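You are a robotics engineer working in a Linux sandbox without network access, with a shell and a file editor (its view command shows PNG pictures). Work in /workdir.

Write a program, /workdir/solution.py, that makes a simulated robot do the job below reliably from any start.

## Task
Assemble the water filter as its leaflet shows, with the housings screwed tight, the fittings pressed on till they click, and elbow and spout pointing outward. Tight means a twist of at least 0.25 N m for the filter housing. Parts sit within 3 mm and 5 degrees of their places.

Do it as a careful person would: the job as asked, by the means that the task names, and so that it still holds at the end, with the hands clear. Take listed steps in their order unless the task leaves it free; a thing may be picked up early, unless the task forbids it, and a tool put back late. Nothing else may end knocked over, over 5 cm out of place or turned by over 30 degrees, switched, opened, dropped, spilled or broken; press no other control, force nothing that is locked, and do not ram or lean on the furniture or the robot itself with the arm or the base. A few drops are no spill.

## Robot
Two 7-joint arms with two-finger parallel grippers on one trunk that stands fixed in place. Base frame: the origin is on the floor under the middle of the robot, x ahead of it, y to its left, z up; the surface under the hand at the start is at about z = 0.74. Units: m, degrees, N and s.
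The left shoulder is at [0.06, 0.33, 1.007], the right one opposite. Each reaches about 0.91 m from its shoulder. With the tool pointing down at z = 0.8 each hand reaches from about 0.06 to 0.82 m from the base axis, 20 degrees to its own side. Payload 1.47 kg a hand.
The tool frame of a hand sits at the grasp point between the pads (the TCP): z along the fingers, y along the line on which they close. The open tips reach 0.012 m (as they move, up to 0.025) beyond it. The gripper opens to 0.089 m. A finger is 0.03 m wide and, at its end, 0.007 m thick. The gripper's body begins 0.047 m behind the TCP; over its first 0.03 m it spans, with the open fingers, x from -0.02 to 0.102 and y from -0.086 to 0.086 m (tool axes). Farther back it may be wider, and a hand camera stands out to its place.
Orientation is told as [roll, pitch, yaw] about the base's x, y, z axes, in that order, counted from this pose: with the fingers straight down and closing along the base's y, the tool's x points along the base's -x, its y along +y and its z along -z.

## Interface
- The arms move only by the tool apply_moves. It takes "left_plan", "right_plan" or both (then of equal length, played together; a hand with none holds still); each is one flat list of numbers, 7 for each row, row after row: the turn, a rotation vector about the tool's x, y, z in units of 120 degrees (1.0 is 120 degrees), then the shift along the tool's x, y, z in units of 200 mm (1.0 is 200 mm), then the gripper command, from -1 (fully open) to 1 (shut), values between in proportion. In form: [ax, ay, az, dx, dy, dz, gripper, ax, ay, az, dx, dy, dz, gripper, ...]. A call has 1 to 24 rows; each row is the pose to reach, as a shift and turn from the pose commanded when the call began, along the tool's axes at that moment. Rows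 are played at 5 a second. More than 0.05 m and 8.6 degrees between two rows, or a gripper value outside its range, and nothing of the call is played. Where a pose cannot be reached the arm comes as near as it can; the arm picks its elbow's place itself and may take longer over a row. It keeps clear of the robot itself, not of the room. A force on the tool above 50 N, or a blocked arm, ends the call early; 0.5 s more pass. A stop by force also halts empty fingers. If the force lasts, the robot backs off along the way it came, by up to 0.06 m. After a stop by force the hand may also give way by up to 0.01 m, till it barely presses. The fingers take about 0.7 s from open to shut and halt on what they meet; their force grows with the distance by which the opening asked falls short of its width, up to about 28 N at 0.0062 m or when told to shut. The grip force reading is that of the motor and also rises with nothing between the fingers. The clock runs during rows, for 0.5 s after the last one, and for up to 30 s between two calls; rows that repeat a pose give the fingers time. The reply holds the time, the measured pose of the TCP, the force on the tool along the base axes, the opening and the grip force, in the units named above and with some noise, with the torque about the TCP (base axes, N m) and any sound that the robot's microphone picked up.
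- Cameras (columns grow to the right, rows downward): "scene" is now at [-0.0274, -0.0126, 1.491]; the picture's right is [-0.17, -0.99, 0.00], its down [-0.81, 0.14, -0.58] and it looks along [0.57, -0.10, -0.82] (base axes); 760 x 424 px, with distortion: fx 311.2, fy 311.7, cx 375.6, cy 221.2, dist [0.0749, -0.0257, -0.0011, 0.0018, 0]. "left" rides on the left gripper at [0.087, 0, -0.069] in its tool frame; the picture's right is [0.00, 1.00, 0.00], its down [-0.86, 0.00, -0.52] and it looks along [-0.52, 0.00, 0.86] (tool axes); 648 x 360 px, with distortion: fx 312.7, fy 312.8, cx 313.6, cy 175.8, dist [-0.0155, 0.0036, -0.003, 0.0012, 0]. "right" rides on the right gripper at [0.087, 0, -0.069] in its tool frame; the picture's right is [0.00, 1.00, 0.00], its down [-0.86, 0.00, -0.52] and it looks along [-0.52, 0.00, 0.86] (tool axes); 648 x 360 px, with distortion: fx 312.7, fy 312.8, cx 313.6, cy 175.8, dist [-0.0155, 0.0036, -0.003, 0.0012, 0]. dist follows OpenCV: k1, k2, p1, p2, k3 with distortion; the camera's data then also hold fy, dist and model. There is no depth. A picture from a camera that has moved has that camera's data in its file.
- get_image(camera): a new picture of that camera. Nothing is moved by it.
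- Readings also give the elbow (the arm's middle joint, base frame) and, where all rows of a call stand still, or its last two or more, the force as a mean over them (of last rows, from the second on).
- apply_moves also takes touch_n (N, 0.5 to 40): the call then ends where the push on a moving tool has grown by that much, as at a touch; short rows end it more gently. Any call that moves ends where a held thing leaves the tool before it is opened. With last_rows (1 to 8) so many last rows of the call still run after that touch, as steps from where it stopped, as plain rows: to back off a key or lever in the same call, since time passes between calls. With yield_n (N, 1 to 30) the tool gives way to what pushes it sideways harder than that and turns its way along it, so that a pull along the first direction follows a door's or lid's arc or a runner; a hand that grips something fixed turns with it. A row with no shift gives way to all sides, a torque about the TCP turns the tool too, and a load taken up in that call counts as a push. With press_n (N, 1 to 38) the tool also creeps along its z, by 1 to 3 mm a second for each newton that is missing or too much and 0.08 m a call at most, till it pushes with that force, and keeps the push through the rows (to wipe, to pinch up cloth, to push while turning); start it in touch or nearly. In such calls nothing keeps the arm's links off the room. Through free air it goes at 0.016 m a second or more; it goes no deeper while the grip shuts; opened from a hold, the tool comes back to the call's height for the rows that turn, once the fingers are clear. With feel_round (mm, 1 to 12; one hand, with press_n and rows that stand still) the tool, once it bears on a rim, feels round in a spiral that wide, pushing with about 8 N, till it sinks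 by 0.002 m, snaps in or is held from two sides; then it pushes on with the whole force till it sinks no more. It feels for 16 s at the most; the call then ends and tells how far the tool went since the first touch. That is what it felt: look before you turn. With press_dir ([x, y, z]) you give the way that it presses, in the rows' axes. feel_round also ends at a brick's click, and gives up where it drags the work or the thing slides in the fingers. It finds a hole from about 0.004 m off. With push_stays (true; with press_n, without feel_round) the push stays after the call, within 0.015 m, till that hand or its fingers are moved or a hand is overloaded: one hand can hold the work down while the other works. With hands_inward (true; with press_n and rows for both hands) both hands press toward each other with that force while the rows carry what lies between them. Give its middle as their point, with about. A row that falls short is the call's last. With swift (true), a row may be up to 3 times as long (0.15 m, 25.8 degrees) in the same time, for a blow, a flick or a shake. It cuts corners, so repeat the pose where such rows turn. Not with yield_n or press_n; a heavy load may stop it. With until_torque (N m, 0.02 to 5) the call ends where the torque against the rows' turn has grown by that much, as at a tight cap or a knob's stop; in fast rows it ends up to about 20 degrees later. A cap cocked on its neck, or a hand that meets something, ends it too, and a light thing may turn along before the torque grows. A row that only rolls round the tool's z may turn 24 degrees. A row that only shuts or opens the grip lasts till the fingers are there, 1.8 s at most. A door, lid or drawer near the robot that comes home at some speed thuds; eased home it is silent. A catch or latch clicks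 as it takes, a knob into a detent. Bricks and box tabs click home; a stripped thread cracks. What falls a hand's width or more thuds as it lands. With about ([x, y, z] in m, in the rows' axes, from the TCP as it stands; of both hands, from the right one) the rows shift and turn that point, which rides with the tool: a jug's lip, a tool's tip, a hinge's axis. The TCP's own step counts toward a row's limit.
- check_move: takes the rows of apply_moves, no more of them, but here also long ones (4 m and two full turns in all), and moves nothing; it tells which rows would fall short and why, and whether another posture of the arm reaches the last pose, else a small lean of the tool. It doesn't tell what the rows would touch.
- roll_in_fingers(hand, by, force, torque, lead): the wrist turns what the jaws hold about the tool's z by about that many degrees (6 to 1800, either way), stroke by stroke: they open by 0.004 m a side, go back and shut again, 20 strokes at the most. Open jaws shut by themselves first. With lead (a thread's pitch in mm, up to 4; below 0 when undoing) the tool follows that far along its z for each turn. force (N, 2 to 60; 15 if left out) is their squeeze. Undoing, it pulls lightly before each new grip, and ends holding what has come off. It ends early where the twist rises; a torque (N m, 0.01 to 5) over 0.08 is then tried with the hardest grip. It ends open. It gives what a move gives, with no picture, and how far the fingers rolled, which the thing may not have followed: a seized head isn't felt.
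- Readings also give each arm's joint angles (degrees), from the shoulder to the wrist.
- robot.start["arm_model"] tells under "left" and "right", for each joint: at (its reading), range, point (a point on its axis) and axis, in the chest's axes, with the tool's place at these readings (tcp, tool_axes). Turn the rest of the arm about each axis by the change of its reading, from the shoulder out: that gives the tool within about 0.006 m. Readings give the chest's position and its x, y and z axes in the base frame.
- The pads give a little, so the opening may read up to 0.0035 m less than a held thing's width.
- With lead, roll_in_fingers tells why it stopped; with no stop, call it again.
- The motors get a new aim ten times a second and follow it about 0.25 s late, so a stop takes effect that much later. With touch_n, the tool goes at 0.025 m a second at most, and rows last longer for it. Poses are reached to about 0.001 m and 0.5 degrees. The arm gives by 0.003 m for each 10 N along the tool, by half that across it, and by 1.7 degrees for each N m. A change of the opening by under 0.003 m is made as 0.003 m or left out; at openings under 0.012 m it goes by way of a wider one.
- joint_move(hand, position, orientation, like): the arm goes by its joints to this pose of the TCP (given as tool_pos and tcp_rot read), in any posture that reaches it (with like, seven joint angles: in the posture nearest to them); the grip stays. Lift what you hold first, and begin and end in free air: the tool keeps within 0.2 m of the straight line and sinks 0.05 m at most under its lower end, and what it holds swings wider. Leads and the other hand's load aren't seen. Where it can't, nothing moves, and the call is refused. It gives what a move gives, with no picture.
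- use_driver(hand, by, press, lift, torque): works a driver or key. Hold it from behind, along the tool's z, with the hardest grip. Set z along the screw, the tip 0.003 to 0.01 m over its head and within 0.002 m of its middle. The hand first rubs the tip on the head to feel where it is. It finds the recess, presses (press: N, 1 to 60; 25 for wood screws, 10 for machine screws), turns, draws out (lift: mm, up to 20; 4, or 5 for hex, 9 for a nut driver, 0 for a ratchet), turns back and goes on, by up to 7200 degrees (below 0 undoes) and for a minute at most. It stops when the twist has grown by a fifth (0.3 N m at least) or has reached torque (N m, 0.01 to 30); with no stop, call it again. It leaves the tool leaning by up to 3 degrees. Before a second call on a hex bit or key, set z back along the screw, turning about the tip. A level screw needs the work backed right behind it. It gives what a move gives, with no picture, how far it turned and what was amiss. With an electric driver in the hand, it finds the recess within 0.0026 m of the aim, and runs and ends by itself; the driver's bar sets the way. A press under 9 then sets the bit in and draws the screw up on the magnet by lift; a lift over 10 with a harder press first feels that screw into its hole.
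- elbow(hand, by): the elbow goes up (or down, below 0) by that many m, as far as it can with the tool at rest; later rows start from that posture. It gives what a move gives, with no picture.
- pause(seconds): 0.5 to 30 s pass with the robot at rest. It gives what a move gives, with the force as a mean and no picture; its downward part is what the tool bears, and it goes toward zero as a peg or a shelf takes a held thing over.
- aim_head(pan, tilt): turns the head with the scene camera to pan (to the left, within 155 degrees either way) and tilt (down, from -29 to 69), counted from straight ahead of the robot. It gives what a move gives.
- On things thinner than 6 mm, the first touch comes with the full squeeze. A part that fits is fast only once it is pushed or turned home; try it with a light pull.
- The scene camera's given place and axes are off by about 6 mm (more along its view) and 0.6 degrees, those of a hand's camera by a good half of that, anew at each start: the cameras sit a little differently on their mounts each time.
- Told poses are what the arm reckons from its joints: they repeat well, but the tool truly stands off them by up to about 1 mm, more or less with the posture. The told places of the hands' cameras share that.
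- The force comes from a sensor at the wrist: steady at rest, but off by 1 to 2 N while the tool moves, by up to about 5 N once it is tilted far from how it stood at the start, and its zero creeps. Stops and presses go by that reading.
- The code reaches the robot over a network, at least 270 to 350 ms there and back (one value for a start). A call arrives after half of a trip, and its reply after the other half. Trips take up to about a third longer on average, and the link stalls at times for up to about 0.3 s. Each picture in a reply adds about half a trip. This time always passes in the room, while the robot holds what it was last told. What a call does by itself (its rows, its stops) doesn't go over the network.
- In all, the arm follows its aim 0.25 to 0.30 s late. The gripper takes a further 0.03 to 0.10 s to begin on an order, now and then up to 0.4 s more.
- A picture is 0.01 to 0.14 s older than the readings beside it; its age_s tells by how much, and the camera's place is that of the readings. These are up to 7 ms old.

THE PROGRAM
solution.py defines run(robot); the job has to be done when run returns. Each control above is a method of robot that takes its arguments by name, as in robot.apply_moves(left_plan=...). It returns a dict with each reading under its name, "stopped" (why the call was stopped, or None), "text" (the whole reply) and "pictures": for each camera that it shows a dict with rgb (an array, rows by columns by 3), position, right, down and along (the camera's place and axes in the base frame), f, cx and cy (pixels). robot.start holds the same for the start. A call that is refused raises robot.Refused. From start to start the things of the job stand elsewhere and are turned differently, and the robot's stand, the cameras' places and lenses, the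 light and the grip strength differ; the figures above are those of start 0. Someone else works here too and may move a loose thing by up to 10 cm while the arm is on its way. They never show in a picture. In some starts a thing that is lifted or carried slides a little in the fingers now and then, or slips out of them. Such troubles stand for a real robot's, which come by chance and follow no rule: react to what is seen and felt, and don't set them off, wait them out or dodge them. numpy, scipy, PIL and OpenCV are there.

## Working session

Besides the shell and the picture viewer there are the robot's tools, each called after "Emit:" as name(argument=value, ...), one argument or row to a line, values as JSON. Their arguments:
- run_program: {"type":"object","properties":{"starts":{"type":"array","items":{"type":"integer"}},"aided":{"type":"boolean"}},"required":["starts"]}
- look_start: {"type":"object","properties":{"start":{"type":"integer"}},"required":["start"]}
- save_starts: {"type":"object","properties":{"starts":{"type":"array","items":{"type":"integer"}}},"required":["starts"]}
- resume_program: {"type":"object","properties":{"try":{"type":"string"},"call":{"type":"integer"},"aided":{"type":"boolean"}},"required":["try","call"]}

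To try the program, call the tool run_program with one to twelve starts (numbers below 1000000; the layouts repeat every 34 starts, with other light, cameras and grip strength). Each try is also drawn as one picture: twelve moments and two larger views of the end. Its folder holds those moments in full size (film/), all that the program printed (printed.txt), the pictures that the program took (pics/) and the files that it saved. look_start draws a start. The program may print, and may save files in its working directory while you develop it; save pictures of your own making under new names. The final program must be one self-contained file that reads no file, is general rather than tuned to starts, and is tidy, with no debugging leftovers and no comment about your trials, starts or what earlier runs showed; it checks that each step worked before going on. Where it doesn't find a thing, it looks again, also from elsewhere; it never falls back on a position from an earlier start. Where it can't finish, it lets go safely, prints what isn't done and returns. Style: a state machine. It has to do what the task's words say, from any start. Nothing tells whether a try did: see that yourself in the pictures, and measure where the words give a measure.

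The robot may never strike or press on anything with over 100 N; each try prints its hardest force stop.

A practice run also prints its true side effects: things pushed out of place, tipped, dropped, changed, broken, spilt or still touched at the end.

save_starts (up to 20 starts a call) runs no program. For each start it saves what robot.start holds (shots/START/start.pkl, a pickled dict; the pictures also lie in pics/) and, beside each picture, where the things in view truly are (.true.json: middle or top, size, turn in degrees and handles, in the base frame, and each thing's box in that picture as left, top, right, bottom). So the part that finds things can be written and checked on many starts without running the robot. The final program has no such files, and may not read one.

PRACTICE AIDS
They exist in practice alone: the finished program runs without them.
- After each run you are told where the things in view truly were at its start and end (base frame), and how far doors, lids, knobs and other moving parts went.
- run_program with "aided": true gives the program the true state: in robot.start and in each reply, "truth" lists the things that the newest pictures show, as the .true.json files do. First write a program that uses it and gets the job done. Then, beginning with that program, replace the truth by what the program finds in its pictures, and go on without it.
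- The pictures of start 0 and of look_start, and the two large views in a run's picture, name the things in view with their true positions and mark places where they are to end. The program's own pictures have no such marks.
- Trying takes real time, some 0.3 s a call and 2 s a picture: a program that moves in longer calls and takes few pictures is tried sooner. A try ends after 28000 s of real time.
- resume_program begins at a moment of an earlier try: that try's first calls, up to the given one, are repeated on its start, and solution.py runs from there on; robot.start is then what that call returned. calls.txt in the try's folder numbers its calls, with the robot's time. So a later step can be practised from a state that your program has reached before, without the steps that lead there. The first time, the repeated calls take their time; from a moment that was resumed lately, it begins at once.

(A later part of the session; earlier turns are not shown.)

```bash
cd /workdir; cat src/65_planner* src/68_tasks*
```

```text
# --------------------------------------------------------------------------------------------
# Planning for one arm
# --------------------------------------------------------------------------------------------

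HOVER, LIFT, LET_GO, MOST_LEAN = 60.0, 45.0, 9.0, 80.0
TRUNK = Body("trunk", np.eye(4), [slab(240, 480, 0, 1080, "black"), slab(200, 200, 1080, 1600, "black")])
MARGINS = {"base": 0.7, "ring board": 0.3, "spout board": 0.3, "leaflet": 10, "spout": 4, "trunk": 10}

Goals = namedtuple("Goals", "poses costs height")  # poses for a part, and from how high it is lowered
Move = namedtuple("Move", "cost tool joints")
Plan = namedtuple("Plan", "cost grasp pick place")
Strokes = namedtuple("Strokes", "cost tool joints angle")
NO_MOVE = Move(np.inf, None, None)


def backed(tools, distance):
    return tools @ shift(z=-distance)


def lean_cost(tools):
    return (angle_between(tools[..., :3, 2], -Z) / 40) ** 2


def slant_of(grasp):
    """Grasps of one slant differ only in where along the part and how deep they take hold."""
    return grasp.width, *np.round(grasp.tool[:3, :3], 1).flat


def sees_seat(grasp):
    """Whether the hand's camera has the place under a held part in its picture."""
    _, down, along = point_of(inverse(grasp.tool @ CAMERA_IN_TOOL), -25 * Z)
    return abs(down) < 0.52 * along


class Planner:
    """Rates and chooses moves of one arm while the other one is parked."""

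    def __init__(self, scene, arm):
        self.chain, self.joints, self.table = arm.chain, arm.joints, scene.table
        self.bodies = [TRUNK, *scene.obstacles()]
        self.other = arm.other.chain.bulk(arm.other.parked)[0]

    def gaps(self, spheres, far=20.0, ignore=()):
        """For each row of balls, its gap to each obstacle beyond that obstacle's margin."""
        gaps = [(spheres[..., 2] - spheres[..., 3]).min(1) - TABLE - 0.3,
                (spheres[..., 1] - spheres[..., 3]).min(1) - self.table[0, 1] - 10]
        if len(spheres) == 0:
            return np.zeros((0, 2))
        low, high = (spheres[..., :3] - spheres[..., 3:]).min((0, 1)), (spheres[..., :3] + spheres[..., 3:]).max((0, 1))
        for body in self.bodies:
            margin, extent = MARGINS.get(body.kind, 2.0), np.abs(body.pose[:3, :3]) @ body.half
            if body not in ignore and (np.abs(body.centre - (low + high) / 2) < (high - low) / 2 + extent + far + margin).all():
                gaps.append(body.ball_gaps(spheres, far + margin).min(1) - margin)
        return np.minimum(np.transpose(gaps), far)

    def link_gaps(self, joints, far=20.0, ignore=()):
        """The least gap of the arm's links and hand from the room and from the other arm."""
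        own = self.chain.bulk(joints)
        apart = (norm(own[:, :, None, :3] - self.other[:, :3]) - own[:, :, None, 3] - self.other[:, 3]).min((1, 2))
        return np.minimum(self.gaps(own[:, 4:14], far + 10, ignore).min(1), apart) - 10

    def rate(self, stations, ignore=()):
        """The cost of each of many moves, and the joint angles at which it begins.  A move is a
        list of stations, each with stacks of tool poses and of openings.  The costs tell of
        strained joints and of narrow gaps, and are infinite where a move cannot be made."""
        first, cost = self.chain.solve(stations[0][0])
        joints, crowding = first.copy(), np.zeros(len(cost))
        for tools, _ in stations[1:]:
            live = np.flatnonzero(np.isfinite(cost))
            if len(live):
                joints[live], miss = self.chain.descend(tools[live], joints[live], 5)
                cost[live] = np.maximum(cost[live], self.chain.strain(joints[live], miss))
        for tools, openings in stations[::-1]:
            live = np.flatnonzero(np.isfinite(cost + crowding))
            if len(live):
                hands = np.array([hand_balls(opening) for opening in np.broadcast_to(openings, len(cost))[live]])
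                gaps = self.gaps(placed_balls(tools[live], hands), 12, ignore)
                crowding[live] = np.maximum(crowding[live], np.where(gaps.min(1) > 0, np.sum((1 - gaps / 12) ** 4, 1) * 2, np.inf))
        live = np.flatnonzero(np.isfinite(cost + crowding))
        if len(live):
            cost[live] += np.where(np.minimum(self.link_gaps(first[live]), self.link_gaps(joints[live])) > 0, 0, np.inf)
        return cost + crowding, first

    def travel_cost(self, joints, start):
        return np.abs(joints - start).max(-1) / 400

    def rate_picks(self, body, tools, widths, openings):
        cost, joints = self.rate([(backed(tools, HOVER), openings), (backed(tools, 35), openings), (backed(tools, 15), openings),
                                  (raised(tools, LIFT), widths), (raised(tools, 20), widths), (tools, widths), (tools, openings)], [body])
        return cost + self.travel_cost(joints, self.joints), joints

    def rate_rests(self, body, poses, slants):
        """How hard it would be to take a part from each of some resting poses.  Grasps of the given
        slants are tried first, at their costs, then those that come most nearly from its top."""
        def liking(grasp):
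            return grasp.cost + slants.get(slant_of(grasp), 12 + 3 * lean_cost(grasp.tool))

        cost, grasps = np.full(len(poses), np.inf), sorted(grasps_of(body.kind), key=liking)
        for facing in np.unique(np.round(poses[:, 2, :3], 1), axis=0):
            alike, usable = np.flatnonzero(norm(poses[:, 2, :3] - facing) < 0.1), {}
            for grasp in grasps:
                tool = poses[alike[0]] @ grasp.tool
                if tool[2, 2] < -0.45 and abs(tool[2, 1]) < 0.1 and slant_of(grasp) not in usable:
                    hand = placed_balls(tool, hand_balls(grasp.width))
                    if (hand[:, 2] - hand[:, 3]).min() > moved(poses[alike[0]], body.skin)[:, 2].min() + 0.5:
                        usable[slant_of(grasp)] = grasp
                if len(usable) == 4:
                    break
            for grasp in usable.values():
                tools = poses[alike] @ grasp.tool
                effort = self.rate_picks(body, tools, grasp.width, grasp.opening)[0] + lean_cost(tools)
                cost[alike] = np.minimum(cost[alike], effort + liking(grasp))
        return cost

    def best_place(self, body, grasp, goals, start):
        """The best way to lower a held part to one of some goals, let go and draw back."""
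        tools = goals.poses @ grasp.tool
        upright = angle_between(tools[:, :3, 2], -Z) < MOST_LEAN
        if not upright.any():
            return NO_MOVE
        tools, extra = tools[upright], np.broadcast_to(goals.costs, len(upright))[upright] + (not sees_seat(grasp))
        cost, joints = self.rate([*[(raised(tools, goals.height * share), grasp.width) for share in (1, 0.66, 0.33)],
                                  *[(backed(tools, distance), grasp.width + LET_GO) for distance in (HOVER, 30, 12, 0)],
                                  (tools, grasp.width)], [body])
        cost = cost + extra + lean_cost(tools) + self.travel_cost(joints, start)
        return Move(cost.min(), tools[cost.argmin()], joints[cost.argmin()])

    def rate_slants(self, body, goals):
        """The slants of grasp with which a part can be set at one of some goals, and their costs."""
        costs, tries = {}, Counter()
        for grasp in sorted(grasps_of(body.kind), key=lambda grasp: grasp.cost):
            slant = slant_of(grasp)
            if slant not in costs and tries[slant] < 3:
                tries[slant] += 1
                cost = self.best_place(body, grasp, goals, self.joints).cost
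                costs.update({slant: cost} if np.isfinite(cost) else {})
        return costs

    def best_plan(self, body, goals, barred, limit):
        """The best grasp with which a part can be picked up and set at one of some goals, if it
        costs less than a limit.  Tool poses like the barred ones cost more."""
        grasps, best = grasps_of(body.kind), Plan(limit, None, None, None)
        pose, spins = body.pose, np.eye(4)[None]
        if body.kind not in SIDED:
            spins = turn(Z, azimuth_of(pose[2]) + np.arange(0, 360, 15))
        local = np.array([grasp.tool for grasp in grasps])
        tools = (pose @ spins)[None] @ local[:, None]
        leans = np.degrees(np.arccos(np.clip(-(local[:, :3, 2] @ goals.poses[:, 2, :3].T).min(1, initial=1), -1, 1)))
        hope = np.array([grasp.cost for grasp in grasps])[:, None] + lean_cost(tools) + (tools[..., 2, 1] / 0.3) ** 2
        bound = hope + np.where(leans < MOST_LEAN, (leans / 40) ** 2, np.inf)[:, None]
        bound[(tools[..., 2, 2] > -0.4) | (np.abs(tools[..., 2, 1]) > 0.55)] = np.inf
        for tool in barred:
            bound += 3 * ((norm(tools[..., :3, 3] - tool[:3, 3]) < 12) & (np.sum(tools[..., :3, :3] * tool[:3, :3], (-1, -2)) > 2.8))
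        places, tries = {}, Counter()
        slants = [slant_of(grasp) for grasp in grasps]
        while bound.min() + 0.7 < best.cost:
            batch = np.argsort(bound, None)[:min(200, np.isfinite(bound).sum())]
            numbers, sides = np.unravel_index(batch, bound.shape)
            costs, joints = self.rate_picks(body, tools[numbers, sides], *np.array([grasps[number][1:3] for number in numbers]).T)
            hopes, bound[numbers, sides] = costs + bound[numbers, sides], np.inf
            for i in np.argsort(hopes):
                number, pick = numbers[i], Move(costs[i], tools[numbers[i], sides[i]], joints[i])
                key = grasps[number].tool.tobytes()
                if hopes[i] + 0.2 < best.cost and key not in places and tries[slants[number]] < 8:
                    places[key] = self.best_place(body, grasps[number], goals, pick.joints)
                    tries[slants[number]] += 1
                total = hopes[i] - (leans[number] / 40) ** 2 + places.get(key, NO_MOVE).cost
                if total < best.cost:
                    best = Plan(total, grasps[number], pick, places[key])
            bound[[tries[slant] == 8 for slant in slants]] = np.inf
        return best if best.grasp else None

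    def best_strokes(self, housing):
        """The grasp on a housing's band that allows the longest, easiest turns."""
        best, headings = Strokes(np.inf, None, None, 0), -np.arange(0, 540, 7.5)
        for lean in (0, 12, -12, 24, -24, 36, -36):
            if abs(lean) / 8 + 1 > best.cost:
                break
            tools = housing.pose @ shift(z=105.5) @ turn(Z, headings) @ turn(Y, lean) @ TOOL_DOWN @ shift(z=14 - tip_depth(56))
            cost, joints = self.rate([(tools, 68), (raised(tools, -THREAD_DEPTH), 68), (raised(tools, -THREAD_DEPTH), 56)], [housing])
            entry, _ = self.rate([(backed(tools, distance), 68) for distance in (40, 20, 0)], [housing])
            smooth = (np.abs(np.diff(joints, axis=0)).max(1) < 20) & (np.abs(joints[1:, 6]) < 140) & (np.abs(joints[:-1, 6]) < 140)
            for first, steps in itertools.product(range(48), (4, 6, 8, 12, 16, 20, 24)):
                total = abs(lean) / 8 + 24 / steps + cost[first:first + steps + 1].max() + 0.2 * entry[first]
                if smooth[first:first + steps].all() and total < best.cost:
                    best = Strokes(total, tools[first], joints[first], 7.5 * steps)
        return best

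    def best_view(self, target, distance, earlier):
        """The best place from which to look at a point, away from the eyes of earlier views."""
        poses = grid(np.arange(0, 360, 15), (12, 24, 36, 48))
        tools = looking_at(target, distance, *poses.T)
        cost, joints = self.rate([(tools, FULL_OPENING), (raised(tools, -30), FULL_OPENING)])
        eyes = point_of(tools, CAMERA_IN_TOOL[:3, 3])
        for body in self.bodies:
            cost = cost + 2 * body.hides(target + 12 * Z, eyes) * (body.gap((target + 12 * Z)[None]) > 0)
        for eye in earlier:
            cost = cost + 6 * np.maximum(0, 1 - angle_between(eyes - target, eye - target) / 45)
        cost = cost + 3 * self.travel_cost(joints, self.joints) + lean_cost(tools)
        return Move(cost.min(), tools[cost.argmin()], joints[cost.argmin()])

    def route(self, goal, spheres, room, loaded):
        """Postures through which the arm can go to a goal in straight lines of its joints, with
        the given balls in its tool frame and, except near the ends, this much room around them.
        A load is kept over the table.  The robot itself keeps the links off its trunk."""
        def free(joints):
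            tools = self.chain.forward(joints)[0]
            gaps = np.minimum(self.gaps(placed_balls(tools, spheres), room).min(1), self.link_gaps(joints, room, [TRUNK]))
            return np.minimum(gaps, tools[:, 0, 3] - self.table[0, 0] - room) if loaded else gaps, tools

        def needed(tools):
            away = norm(tools[:, None, :3, 3] - ends[:, :3, 3])
            leaving = end_gaps - 1.5 + 0.2 * np.maximum(away - 25, 0) - np.clip(away / 10, 0, 0.3 * np.maximum(end_gaps, 0))
            return np.minimum(leaving.min(1), room - 0.1)

        def passable(a, b):
            gaps, tools = free(np.linspace(nodes[a], nodes[b], 4 + int(np.abs(nodes[a] - nodes[b]).max() / 4)))
            places = tools[:, :3, 3]
            aside = norm(places - np.linspace(places[0], places[-1], len(places)))
            return (gaps > needed(tools)).all() and aside.max() < 160 and places[:, 2].min() > min(places[[0, -1], 2]) - 35

        nodes = np.array([self.joints, goal])
        end_gaps, ends = free(nodes)
        shares, inward, up = grid((0, 0.5, 1), (0, 70, 170), (25, 60, 110, 180, 270)).T[..., None]
        seeds = self.joints + shares * (goal - self.joints)
        vias = self.chain.forward(seeds)[0]
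        vias[:, :3, 3] += unit((self.chain.shoulder - vias[:, :3, 3]) * (1, 1, 0)) * inward + Z * up
        joints, miss = self.chain.descend(vias, seeds)
        gaps, vias = free(joints)
        usable = (miss < 1) & (gaps > needed(vias)) & (np.abs(joints - self.chain.limits.mean(1)) < np.ptp(self.chain.limits, axis=1) / 2 - 3).all(1)
        nodes, places = np.vstack([nodes, joints[usable]]), np.concatenate([ends, vias[usable]])[:, :3, 3]
        lengths = 150 + norm(places[:, None] - places) + np.abs(nodes[:, None] - nodes).max(2)
        queue, reached = [(0.0, 0.0, [0])], set()
        while queue:
            _, so_far, path = heapq.heappop(queue)
            if path[-1] not in reached and (len(path) == 1 or passable(*path[-2:])):
                if path[-1] == 1:
                    return nodes[path[1:]]
                reached.add(path[-1])
                for node in set(range(len(nodes))) - reached:
                    length = so_far + lengths[path[-1], node]
                    heapq.heappush(queue, (length + lengths[node, 1] * (node != 1), length, path + [node]))
        return None


# --------------------------------------------------------------------------------------------
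# Choosing which arm moves which part, and where to
# --------------------------------------------------------------------------------------------

@dataclass
class Task:
    """A part to be moved: to the seat of a step or, with no step, to a free spot."""
    arm: "Arm"
    body: Body
    step: Step
    plan: Plan

    def __post_init__(self):
        self.slack = self.step.slack if self.step else rest_slack(self.body.kind)
        self.stops = self.step.stops if self.step else (LIFT + self.slack,)
        self.goal = raised(self.plan.place.tool, -self.slack) @ inverse(self.plan.grasp.tool)


def span(arm, *points):
    """How far out an arm has to reach for the farthest of some points."""
    return np.max([norm((point - arm.chain.shoulder)[..., :2]) for point in points], 0)


class Foreman:
    """Finds the next task for a step.  `barred` holds tool poses at which a grasp went wrong."""

    def __init__(self, scene, arms):
        self.scene, self.arms, self.barred = scene, arms, []
        self.detours, self.tampings = Counter(), Counter()

    def seat(self, step):
        return self.scene.base.pose @ step.seat

    def nearest_arm(self, point):
        return min(self.arms, key=lambda arm: span(arm, point))

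    def seat_goals(self, step):
        return Goals(raised(self.seat(step), step.slack) @ seat_spins(step.kind), 0.0, step.stops[0] - step.slack)

    def spot_goals(self, body, stance, arm, step):
        """Poses of a part in a stance at free spots where an arm can set it down, and from which it
        can best be taken again, on to the seat of a step if there is one."""
        placer = self.nearest_arm(self.seat(step)[:3, 3]) if step else arm
        poses, room = self.scene.free_places(body, stance)
        cost = np.where(room > 25, (np.maximum(80 - room, 0) / 25) ** 2, np.inf)
        cost += (np.maximum(self.scene.table[0, 0] + 110 - poses[..., 0, 3], 0) / 40) ** 2
        cost[(norm(poses[..., :2, 3] - body.centre[:2]) < 100) & (step is None)] = np.inf
        for one in (arm, placer):
            cost += (np.maximum(np.abs(span(one, poses[..., :3, 3]) - 490) - 90, 0) / 60) ** 2
        goals = []
        for column, costs in zip(poses.swapaxes(0, 1), cost.T):
            for _ in range(5):
                if np.isfinite(costs.min()):
                    goals.append(column[costs.argmin()])
                    costs[norm(column[:, :3, 3] - goals[-1][:3, 3]) < 80] = np.inf
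        goals, planner = np.reshape(goals, (-1, 4, 4)), Planner(self.scene, placer)
        ease = np.minimum(planner.rate_rests(body, goals, planner.rate_slants(body, self.seat_goals(step)) if step else {}), 30)
        return Goals(raised(goals, rest_slack(body.kind)), np.sqrt(1 + ease - ease.min(initial=30)) - 1, LIFT)

    def is_covered(self, body):
        """Whether lifting a part would push another one."""
        points = moved(raised(body.pose, np.array([6, 15, 30])), body.skin)
        return any(other.gap(points).min() < -2.5 for other in self.scene.loose() if other is not body)

    def blockers(self, step):
        """The loose parts that lie in the way into the seat of a step."""
        points = moved(raised(self.seat(step), np.arange(0, step.stops[0], 7)), SKINS[step.kind])
        return [other for other in self.scene.loose() if other.gap(points).min() < 0.5]

    def direct(self, step, bodies, limit=np.inf):
        """The easiest way to take one of some parts straight to the seat of a step."""
        seat, best = self.seat(step)[:3, 3], None
        for body, arm in sorted(itertools.product(bodies, self.arms), key=lambda pair: span(pair[1], pair[0].centre, seat)):
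            if span(arm, body.centre, seat) > 900 or best and limit < 4:
                break
            plan = Planner(self.scene, arm).best_plan(body, self.seat_goals(step), self.barred, limit)
            if plan:
                best, limit = Task(arm, body, step, plan), plan.cost - 0.3
        return best

    def set_aside(self, body, step):
        """Ways to set a part down at a free spot, one for each stance."""
        for stance in stances(body):
            for arm in sorted(self.arms, key=lambda arm: span(arm, body.centre)):
                plan = span(arm, body.centre) < 950 and Planner(self.scene, arm).best_plan(
                    body, self.spot_goals(body, stance, arm, step), self.barred, np.inf)
                if plan:
                    yield Task(arm, body, None, plan)
                    break

    def detour(self, step, bodies, limit):
        """A way to set a part down so that it is then easier to take to its seat.  With no limit
        to the cost, a way that only brings it into a handier pose will do."""
        handier = None
        for body in bodies:
            for task in self.set_aside(body, step):
                before, body.pose = body.pose, task.goal
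                onward = self.direct(step, [body], limit - 3 - task.plan.cost / 4)
                body.pose = before
                if onward:
                    return task
                if limit == np.inf and self.detours[body] < 2 and not handier:
                    handier = task
        return handier

    def clearing(self, bodies):
        """A way to move the first of some parts that can be moved out of the way."""
        for body in bodies:
            if self.detours[body] < 3 and not self.is_covered(body):
                for task in self.set_aside(body, None):
                    return task
        return None

    def neighbours(self, step, bodies):
        """The loose parts near the seat of a step or near one of some parts, nearest first."""
        def distance(other):
            return other.gap(np.array([self.seat(step)[:3, 3], *(body.centre for body in bodies if body is not other)])).min()

        return sorted((other for other in self.scene.loose() if distance(other) < 130), key=distance)

    def task_for(self, step):
        """The task that takes a part to the seat of a step, or else one that helps toward it."""
        blockers = self.blockers(step)
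        bodies = [body for body in blockers or self.scene.loose() if body.kind == step.kind]
        if len(blockers) > min(1, len(bodies)):
            task, other = None, self.clearing(blockers)
        else:
            free = sorted((body for body in bodies if not self.is_covered(body)), key=lambda body: self.scene.base.gap(body.centre))
            strays = [body for body in free if self.scene.base.gap(body.centre) < body.reach]
            task = strays and self.direct(step, strays) or self.direct(step, free)
            if not bodies or task and (task.plan.cost < 8 or self.detours[step]) or self.detours[step] > 7:
                return task
            other = self.detour(step, free, task.plan.cost if task else np.inf)
            other = other or (None if task else self.clearing(self.neighbours(step, bodies)))
        if other:
            self.detours.update([step, other.body])
        return other or task

    def task_with(self, arm, step, grasp):
        """What to do with the held part: take it to the seat of a step, or else set it down."""
        def choices():
            if step and not self.blockers(step):
                yield step, self.seat_goals(step)
            for stance in stances(body):
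                yield None, self.spot_goals(body, stance, arm, step)

        body, planner = self.scene.held, Planner(self.scene, arm)
        for chosen, goals in choices():
            place = planner.best_place(body, grasp, goals, arm.joints)
            if np.isfinite(place.cost):
                return Task(arm, body, chosen, Plan(place.cost, grasp, None, place))
        return None

    def tamping(self, step):
        """A way to push down a ring that is caught on its collar, with a finger on either side."""
        seat, best = self.seat(step)[:3, 3], None
        for ring in self.blockers(step) if step.kind == "ring" and self.tampings[step] < 6 else []:
            if ring.kind == "ring" and norm((ring.centre - seat)[:2]) < 8:
                downhill = 30 * ring.pose[:3, 2] + ring.centre - seat
                for arm, lean, aside in itertools.product(self.arms, (0, 12, -12, 24, -24), (0, 20, -20, 40, -40)):
                    tool = turn(Y, lean) @ TOOL_DOWN @ shift(x=13 * np.sign(lean), z=-tip_depth(TAMP_OPENING))
                    grasp = Grasp(tool, TAMP_OPENING, TAMP_OPENING, 0)
                    poses = frame(origin=seat + 6.5 * Z) @ turn(Z, azimuth_of(downhill) + aside + np.array([90, 270]))
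                    place = Planner(self.scene, arm).best_place(ring, grasp, Goals(poses, 0.0, LIFT), arm.joints)
                    cost = place.cost + abs(aside) / 20 + abs(lean) / 12
                    if cost < (best.plan.cost if best else np.inf):
                        best = Task(arm, ring, step, Plan(cost, grasp, None, place))
        self.tampings[step] += best is not None
        return best
```

```bash
cd /workdir; cat src/70_arm*; sed -n 1,330p src/80_job.py
```

```text
# --------------------------------------------------------------------------------------------
# Driving the robot
# --------------------------------------------------------------------------------------------

class Mishap(Exception):
    """Something did not go as planned."""


def difference(a, b):
    """The distance and the angle between two poses."""
    return norm(a[:3, 3] - b[:3, 3]), norm(rotation_vector(a @ inverse(b)))


def within(a, b, distance, angle):
    return np.all(np.less(difference(a, b), (distance, angle)))


class Arm:
    """One arm with its gripper and its camera, and their latest readings."""

    def __init__(self, robot, side):
        self.robot, self.side, self.sign, self.other = robot, side, 1 if side == "left" else -1, None
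        self.chain, self.camera = Chain(robot.start, side), Camera(robot.start["pictures"][side])
        self.parked = self.posture(shift(270, self.sign * 370, 1130) @ turn(Z, -self.sign * 70) @ TOOL_DOWN)
        self.opening, self.clicked = FULL_OPENING, False
        self.read(robot.start)

    def posture(self, tool):
        return self.chain.solve(tool[None])[0][0]

    def read(self, reply):
        def reading(name):
            return np.array(reply.get(f"{self.side}_{name}", reply[f"{self.side}_contact_force"]), float)

        rotation = Rotation.from_euler("xyz", reading("tcp_rot"), degrees=True).as_matrix()
        self.pose = frame(rotation, 1000 * reading("tool_pos")) @ TOOL_DOWN
        self.joints, self.width = reading("joint angles"), 1000 * float(reading("grip_width"))
        self.force, self.torque = reading("mean force"), reading("wrist_torque")
        self.stopped = reply.get("stopped")
        self.clicked |= any(line.startswith("heard") and ("snap" in line or "click" in line)
                            for line in reply.get("text", "").splitlines())

    def call(self, control, **arguments):
        """Runs a control of the robot.  A stop that was not asked for is a mishap."""
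        self.read(getattr(self.robot, control)(**arguments))
        if self.stopped and any(sign in self.stopped for sign in ("left the tool", "blocked", "its limit")):
            raise Mishap(self.stopped.split(": ")[-1].split(";")[0])

    def rest(self, seconds=0.5):
        self.call("pause", seconds=seconds)

    def look(self):
        self.rest()
        view = View(self.camera, self.robot.get_image(camera=self.side)["pictures"][self.side], self.width)
        if self.camera.wood is not None:
            view.weigh_colours()
        return view

    def follow(self, poses, **options):
        """Plays rows through some tool poses.  False if it was stopped on the way."""
        origin = self.pose
        for first in range(0, len(poses), 24):
            steps = inverse(origin) @ np.array(poses[first:first + 24])
            grip = np.full(len(steps), np.clip(1 - 2 * self.opening / FULL_OPENING, -1, 1))
            rows = np.c_[rotation_vector(steps) / 120, steps[:, :3, 3] / 200, grip]
            self.call("apply_moves", **{f"{self.side}_plan": rows.ravel().tolist()}, **options)
            if self.stopped:
                return False
            origin = origin @ steps[-1]
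        return True

    def move(self, goal):
        count = int(1 + np.max(np.divide(difference(goal, self.pose), (15, 5))))
        self.follow(blend(self.pose, goal, np.arange(1, count + 1) / count))

    def feel(self, goal, force, pace=5.0):
        """Goes straight to a pose and slows down before it.  False if it met something first."""
        length = max(difference(goal, self.pose)[0], 0.1)
        left = np.r_[np.arange(0, 8, 1.6), np.arange(8, length, pace)]
        return self.follow(blend(self.pose, goal, 1 - left[left < length][::-1] / length), touch_n=force)

    def push_down(self, force, rows, **options):
        self.follow([self.pose] * rows, press_n=force, press_dir=(-self.pose[2, :3]).tolist(), **options)

    def unload(self, idle_force):
        """Gives way until the hand bears no more than it does in free air."""
        for _ in range(3):
            if norm(self.force - idle_force) > 4:
                self.follow([frame(origin=0.3 * (self.force - idle_force)) @ self.pose] * 2)

    def twist_about(self, point):
        """The torque on the hand about the vertical through a point, in N m."""
        return self.torque[2] + np.cross(self.pose[:3, 3] - point, self.force)[2] / 1000

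    def set_opening(self, opening):
        if opening != self.opening:
            self.opening = opening
            self.follow([self.pose])

    def swing_to(self, joints):
        """Goes to a posture along a straight line of the joints."""
        way = self.chain.forward(np.linspace(self.joints, joints, 2 + int(np.abs(joints - self.joints).max() / 2)))[0]
        orientation = Rotation.from_matrix((way[-1] @ TOOL_DOWN)[:3, :3]).as_euler("xyz", degrees=True)
        try:
            self.call("joint_move", hand=self.side, position=(way[-1, :3, 3] / 1000).tolist(),
                      orientation=orientation.tolist(), like=joints.tolist())
        except self.robot.Refused:
            self.follow(way[1:])


# --------------------------------------------------------------------------------------------
# The state machine
# --------------------------------------------------------------------------------------------

# For the left arm: the point looked at, the camera's distance, its azimuth and its lean.
OVERVIEWS = [((600, 380), 470, 30, 36), ((570, 370), 440, 82, 33), ((440, 300), 440, 180, 33),
             ((590, 160), 440, -90, 33), ((700, 90), 440, -60, 27)]
MOST_MISHAPS, MOST_VIEWS = 50, 24
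EMPTY_WIDTH, SCREW_OPENING = 2.5, 68.0
SNUG, TIGHT, TIGHT_ENOUGH = 0.15, 0.5, 0.35  # twists in N m


@dataclass
class Screwing:
    """A housing that is being screwed on: the foot of its axis, the tool's pose at the start of
    a stroke as seen from there, the angle of a stroke, and the angle turned so far."""
    step: Step
    foot: np.ndarray
    grip: np.ndarray
    stroke: float
    turned: float = 0.0
    strokes: int = 0


class Job:
    """Each state is a method that does one thing, checks it, and returns the next state.

    survey -> decide, and from there by one of these ways back to decide:
        hunt
        reach -> grasp -> carry -> align -> insert (-> press) -> release -> check
        replan -> carry -> ...
        tamp -> check
        straddle -> stroke <-> tighten -> withdraw
    or at last (give_up ->) finish.  A mishap in any state leads through `recover` to `decide`.
    """

    def __init__(self, robot):
        self.robot, self.arms = robot, [Arm(robot, side) for side in ("left", "right")]
        self.arms[0].other, self.arms[1].other = self.arms[::-1]
        self.views = [View(arm.camera, robot.start["pictures"][arm.side], arm.width) for arm in self.arms]
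        self.scene = self.foreman = self.task = self.screwing = None
        self.arm, self.way_out = self.arms[0], None  # the arm at work, and where it can draw back to
        self.as_taken = self.in_hand = None  # the held part's pose in the tool: as gripped, as last seen
        self.idle_force, self.tries = np.zeros(3), 0
        self.seated, self.secured = {}, set()  # the part of each step; those screwed or clicked on
        self.searched, self.rounds, self.mishaps = defaultdict(list), Counter(), 0

    def run(self, state):
        while state:
            try:
                state = state()
            except (Mishap, self.robot.Refused) as mishap:
                self.mishaps += 1
                print(f"While in '{state.__name__}': {mishap}")
                state = self.recover if self.mishaps < MOST_MISHAPS + 10 else None
        self.report()

    # ---- Helpers

    def is_seated(self, step):
        return step in self.seated and self.seated[step] in self.scene.mounted

    def is_done(self, step):
        return self.is_seated(step) and (step.kind not in ("housing", *FITTINGS) or self.seated[step] in self.secured)

    def open_steps(self):
        """The steps of the earliest stage that is not complete."""
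        steps = [step for step in STEPS if not self.is_done(step)]
        return [step for step in steps if step.stage == steps[0].stage]

    def note_seated(self, step, body, sunk=0.0):
        self.scene.mount(body, raised(step.seat, -sunk))
        self.seated[step] = body

    def travel(self, arm, joints):
        """Takes an arm to a posture by a free way, with the other arm parked."""
        if np.abs(arm.other.joints - arm.other.parked).max() > 25 and joints is not arm.parked:
            self.travel(arm.other, arm.other.parked)
        self.arm, self.way_out = arm, None
        spheres, loaded = hand_balls(round(arm.width)), self.scene.held is not None and arm is self.task.arm
        if loaded:
            spheres = np.vstack([spheres, load_balls(self.scene.held.kind, self.in_hand)])
        planner = Planner(self.scene, arm)
        routes = (planner.route(joints, spheres, room, loaded) for room in (35, 20, 8))
        route = next((route for route in routes if route is not None), None)
        if route is None:
            self.way_out = shift(*unit(arm.chain.shoulder - arm.pose[:3, 3])[:2] * 15, 30) @ arm.pose
            raise Mishap(f"the {arm.side} arm has no free way")
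        for posture in route:
            arm.swing_to(posture)

    def lose(self, body):
        self.scene.lose(body)
        self.searched[body.kind], self.views = [], []

    def next_lookout(self, kind):
        """The next place at which to look for a missing thing: the hints, then all over the table."""
        searched = self.searched[kind]
        sweep = grid((440, 660), self.scene.table[:, 1].mean() + np.arange(-480, 481, 240), [TABLE + 20])
        sweep = sweep[np.argsort(norm(sweep - searched[0]))] if searched else sweep
        places = [(hint, 70) for hint in self.scene.hints.get(kind, []) if len(searched) < 12] + [(place, 120) for place in sweep]
        return next((place for place, apart in places if all(norm((place - other)[:2]) > apart for other in searched)), None)

    def see_base(self, view, step, *but):
        """The base's pose as a close view of a seat shows it."""
        pose = self.scene.sight_base(view, step.seat, *but)
        if pose is None:
            self.lose(self.scene.base)
            raise Mishap("the base is not where it was")
        return pose

    def tool_at(self, height):
        """The tool pose that holds the part at a height over its goal."""
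        return raised(self.task.goal, height) @ inverse(self.in_hand)

    def height(self):
        """How far the held part is over its goal."""
        return (self.arm.pose @ self.in_hand - self.task.goal)[2] @ (*self.task.body.middle, 1)

    def mind_grip(self):
        if self.arm.width < EMPTY_WIDTH:
            raise Mishap(f"the {self.task.body.kind} slipped out of the fingers")

    # ---- Finding things

    def survey(self):
        """Looks over the table with both hand cameras and builds the model of it."""
        for arm in self.arms:
            arm.other.swing_to(arm.other.parked)
            for (x, y), distance, azimuth, lean in OVERVIEWS:
                arm.swing_to(arm.posture(looking_at((x, arm.sign * y, TABLE), distance, arm.sign * azimuth, lean)))
                self.views.append(arm.look())
        cameras = [arm.camera for arm in self.arms]
        for camera in cameras:
            own = [view for view in self.views if view.camera is camera]
            place_mount(camera, own)
            find_wood(camera, own)
        reconcile(self.views, cameras)
        for view in self.views:
            view.weigh_colours()
        self.scene = Scene(find_table(self.views))
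        self.foreman = Foreman(self.scene, self.arms)
        self.scene.take_stock(self.views)
        return self.decide

    def hunt(self):
        """Looks for a missing thing at one more place, from several sides."""
        kind, target = next((kind, place) for kind in self.scene.missing() if (place := self.next_lookout(kind)) is not None)
        self.searched[kind].append(target)
        for _ in range(3):
            eyes = [view.eye for view in self.views if norm(view.eye - target) < 480]
            for arm in sorted(self.arms, key=lambda arm: span(arm, target)):
                move = Planner(self.scene, arm).best_view(target, 420 if kind in FURNISHINGS else 330, eyes)
                if np.isfinite(move.cost):
                    self.travel(arm, move.joints)
                    self.views = [*self.views[1 - MOST_VIEWS:], arm.look()]
                    break
        if self.views:
            self.scene.take_stock(self.views)
        return self.decide

    # ---- Choosing

    def adopt(self, step):
        """Counts a part as seated if it is seen at the seat of a step."""
        seat = self.foreman.seat(step)
        for body in self.scene.loose():
            if body.kind == step.kind and step.kind not in FITTINGS:
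                offset, lean = body.centre - point_of(seat, body.middle), tilt(body.pose)
                sunk = THREAD_DEPTH * (step.kind == "housing")
                if norm(offset[:2]) < 3 and -3 - sunk < offset[2] < 2.5 and min(lean, 180 - lean if step.kind in TWO_ENDED else lean) < 4:
                    self.note_seated(step, body, np.clip(-offset[2], 0, sunk))
                    return

    def decide(self):
        """Chooses what to do next."""
        def urgency(step):
            return len(self.foreman.blockers(step)), min(span(arm, self.foreman.seat(step)[:3, 3]) for arm in self.arms)

        if self.mishaps >= MOST_MISHAPS:
            return self.give_up
        if self.scene.held:
            return self.replan
        missing = self.scene.missing()
        if any(self.next_lookout(kind) is not None for kind in missing):
            return self.hunt
        if "base" in missing:
            return self.search_again(["base"])
        for step in self.open_steps():
            if not self.is_seated(step):
                self.adopt(step)
        steps = self.open_steps()
        if any(map(self.is_seated, steps)):
            return self.straddle
        for step in sorted(steps, key=urgency, reverse=True):
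            if step in self.seated and step.kind in missing:
                continue  # the part that was put there may still be on that seat
            self.task = self.foreman.tamping(step)
            if self.task:
                return self.tamp
            self.task = self.foreman.task_for(step)
            if self.task:
                return self.reach
        return self.search_again([step.kind for step in steps if step.kind in missing]) if steps else self.finish

    def search_again(self, kinds):
        """The state that goes over the table once more for one of some things, if that is worth it."""
        for kind in kinds:
            if self.rounds[kind] < 2:
                self.rounds[kind] += 1
                self.searched[kind] = []
                return self.hunt
        return self.give_up

    def replan(self):
        """Chooses anew how to place the held part.  After two tries it is set down."""
        self.tries += 1
        grasp = self.task.plan.grasp._replace(tool=inverse(self.in_hand))
        step = self.task.step if self.tries < 2 and self.scene.all_of("base") else None
        task = self.foreman.task_with(self.task.arm, step, grasp)
        if task is None or self.tries > 5:
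            return self.lay_down
        self.task = task
        return self.carry

    # ---- Moving a part

    def reach(self):
        """Brings the hand over the part and makes sure that all is still as planned."""
        arm, body, plan = self.task.arm, self.task.body, self.task.plan
        self.foreman.barred.append(plan.pick.tool)
        arm.set_opening(plan.grasp.opening)
        self.travel(arm, plan.pick.joints)
        view, before = arm.look(), body.pose
        gone = [other for other in self.scene.vanished(view) if other is not body]
        gone += [] if self.scene.confirm(body, view, body.freedom * (1, 1, 0.25, 0.3, 0.3, 1)) else [body]
        for other in gone:
            self.lose(other)
        if gone or not within(body.pose, before, 4, 5):
            raise Mishap(f"things near the {body.kind} are not where they were")
        self.task.plan = plan._replace(pick=plan.pick._replace(tool=body.pose @ inverse(before) @ plan.pick.tool))
        return self.grasp

    def grasp(self):
        """Closes the fingers on the part and lifts it.  For a ring the tips go down till they touch."""
        arm, body, plan = self.task.arm, self.task.body, self.task.plan
        self.way_out, self.views = backed(plan.pick.tool, HOVER), []
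        arm.move(self.way_out)
        if body.kind == "ring":
            arm.feel(raised(plan.pick.tool, -3.5), 3)
        elif not arm.feel(plan.pick.tool, 5):
            arm.move(backed(arm.pose, 1))
        if not within(arm.pose, plan.pick.tool, 4.5, 3):
            raise Mishap(f"the hand met something on its way to the {body.kind}")
        arm.set_opening(0)
        if not -3.5 < arm.width - plan.grasp.width < 5:
            width = arm.width
            arm.set_opening(plan.grasp.opening)
            raise Mishap(f"the fingers closed to {width:.0f} mm on the {body.kind}")
        offset = (inverse(arm.pose) @ plan.pick.tool)[:3, 3] * (1, 0, 1)
        self.as_taken = self.in_hand = frame(origin=offset) @ inverse(plan.grasp.tool)
        self.scene.held, self.tries, self.way_out = body, 0, raised(arm.pose, LIFT)
        if not arm.feel(self.way_out, 20):
            self.scene.held, self.way_out = None, backed(plan.pick.tool, HOVER)
            arm.feel(plan.pick.tool, 5)
            arm.set_opening(plan.grasp.opening)
            raise Mishap(f"the {body.kind} does not lift freely")
        self.mind_grip()
        self.foreman.barred.pop()
        return self.carry

    def carry(self):
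        self.travel(self.task.arm, self.task.plan.place.joints)
        self.mind_grip()
        return self.align

    def sight(self, on_base):
        """Looks how the part lies in the hand and where its goal, given on the base, really is."""
        arm, task = self.arm, self.task
        view = arm.look()
        self.mind_grip()
        in_hand, has_slid = self.scene.sight_held(view, arm.pose, self.as_taken)
        if in_hand is not None:
            self.in_hand, self.as_taken = in_hand, in_hand if has_slid else self.as_taken
        task.body.pose = arm.pose @ self.in_hand
        if task.step:
            task.goal = self.see_base(view, task.step, task.body) @ on_base
            if in_hand is None:
                raise Mishap(f"the {task.body.kind} is not seen in the fingers as it was taken")

    def align(self):
        """Lowers the part stop by stop, and by sight brings it exactly over its goal."""
        arm, task = self.arm, self.task
        self.way_out = arm.pose
        on_base = task.step and inverse(self.scene.base.pose) @ task.goal
        for number, height in enumerate(task.stops):
            if number and not arm.feel(self.tool_at(height), 5):
                raise Mishap(f"the {task.body.kind} met something over its seat")
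            for _ in range(3):
                self.sight(on_base)
                if not within(self.tool_at(height), arm.pose, 14, 10):
                    raise Mishap(f"the {task.body.kind} has shifted in the fingers")
                settled = within(self.tool_at(height), arm.pose, 2.5, 2)
                arm.move(self.tool_at(height))
                if settled:
                    break
        arm.rest()
        self.idle_force, arm.clicked = arm.force, False
        return self.insert

    def insert(self):
        """Lowers the part until it bears, and feels for the way in if that is too soon."""
        arm, task = self.arm, self.task
        if arm.feel(self.tool_at(-3), 4, 1.6 if task.step else 5):
            arm.feel(self.tool_at(-9 if task.step else -25), 4)
        if task.step and self.height() > task.slack + 4:
            arm.push_down(10, 4, feel_round=4)
        self.mind_grip()
        if task.step and not -6 < self.height() < task.slack + 4:
            raise Mishap(f"the {task.body.kind} stops {self.height():.0f} mm over its place")
        return self.press if task.step and task.body.kind in FITTINGS else self.release

    def press(self):
        """Presses a fitting on until it clicks.  With no click heard, a light pull tells."""
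        arm = self.arm
        for force in (18, 26, 34):
            if not arm.clicked:
                arm.push_down(force, 10)
```

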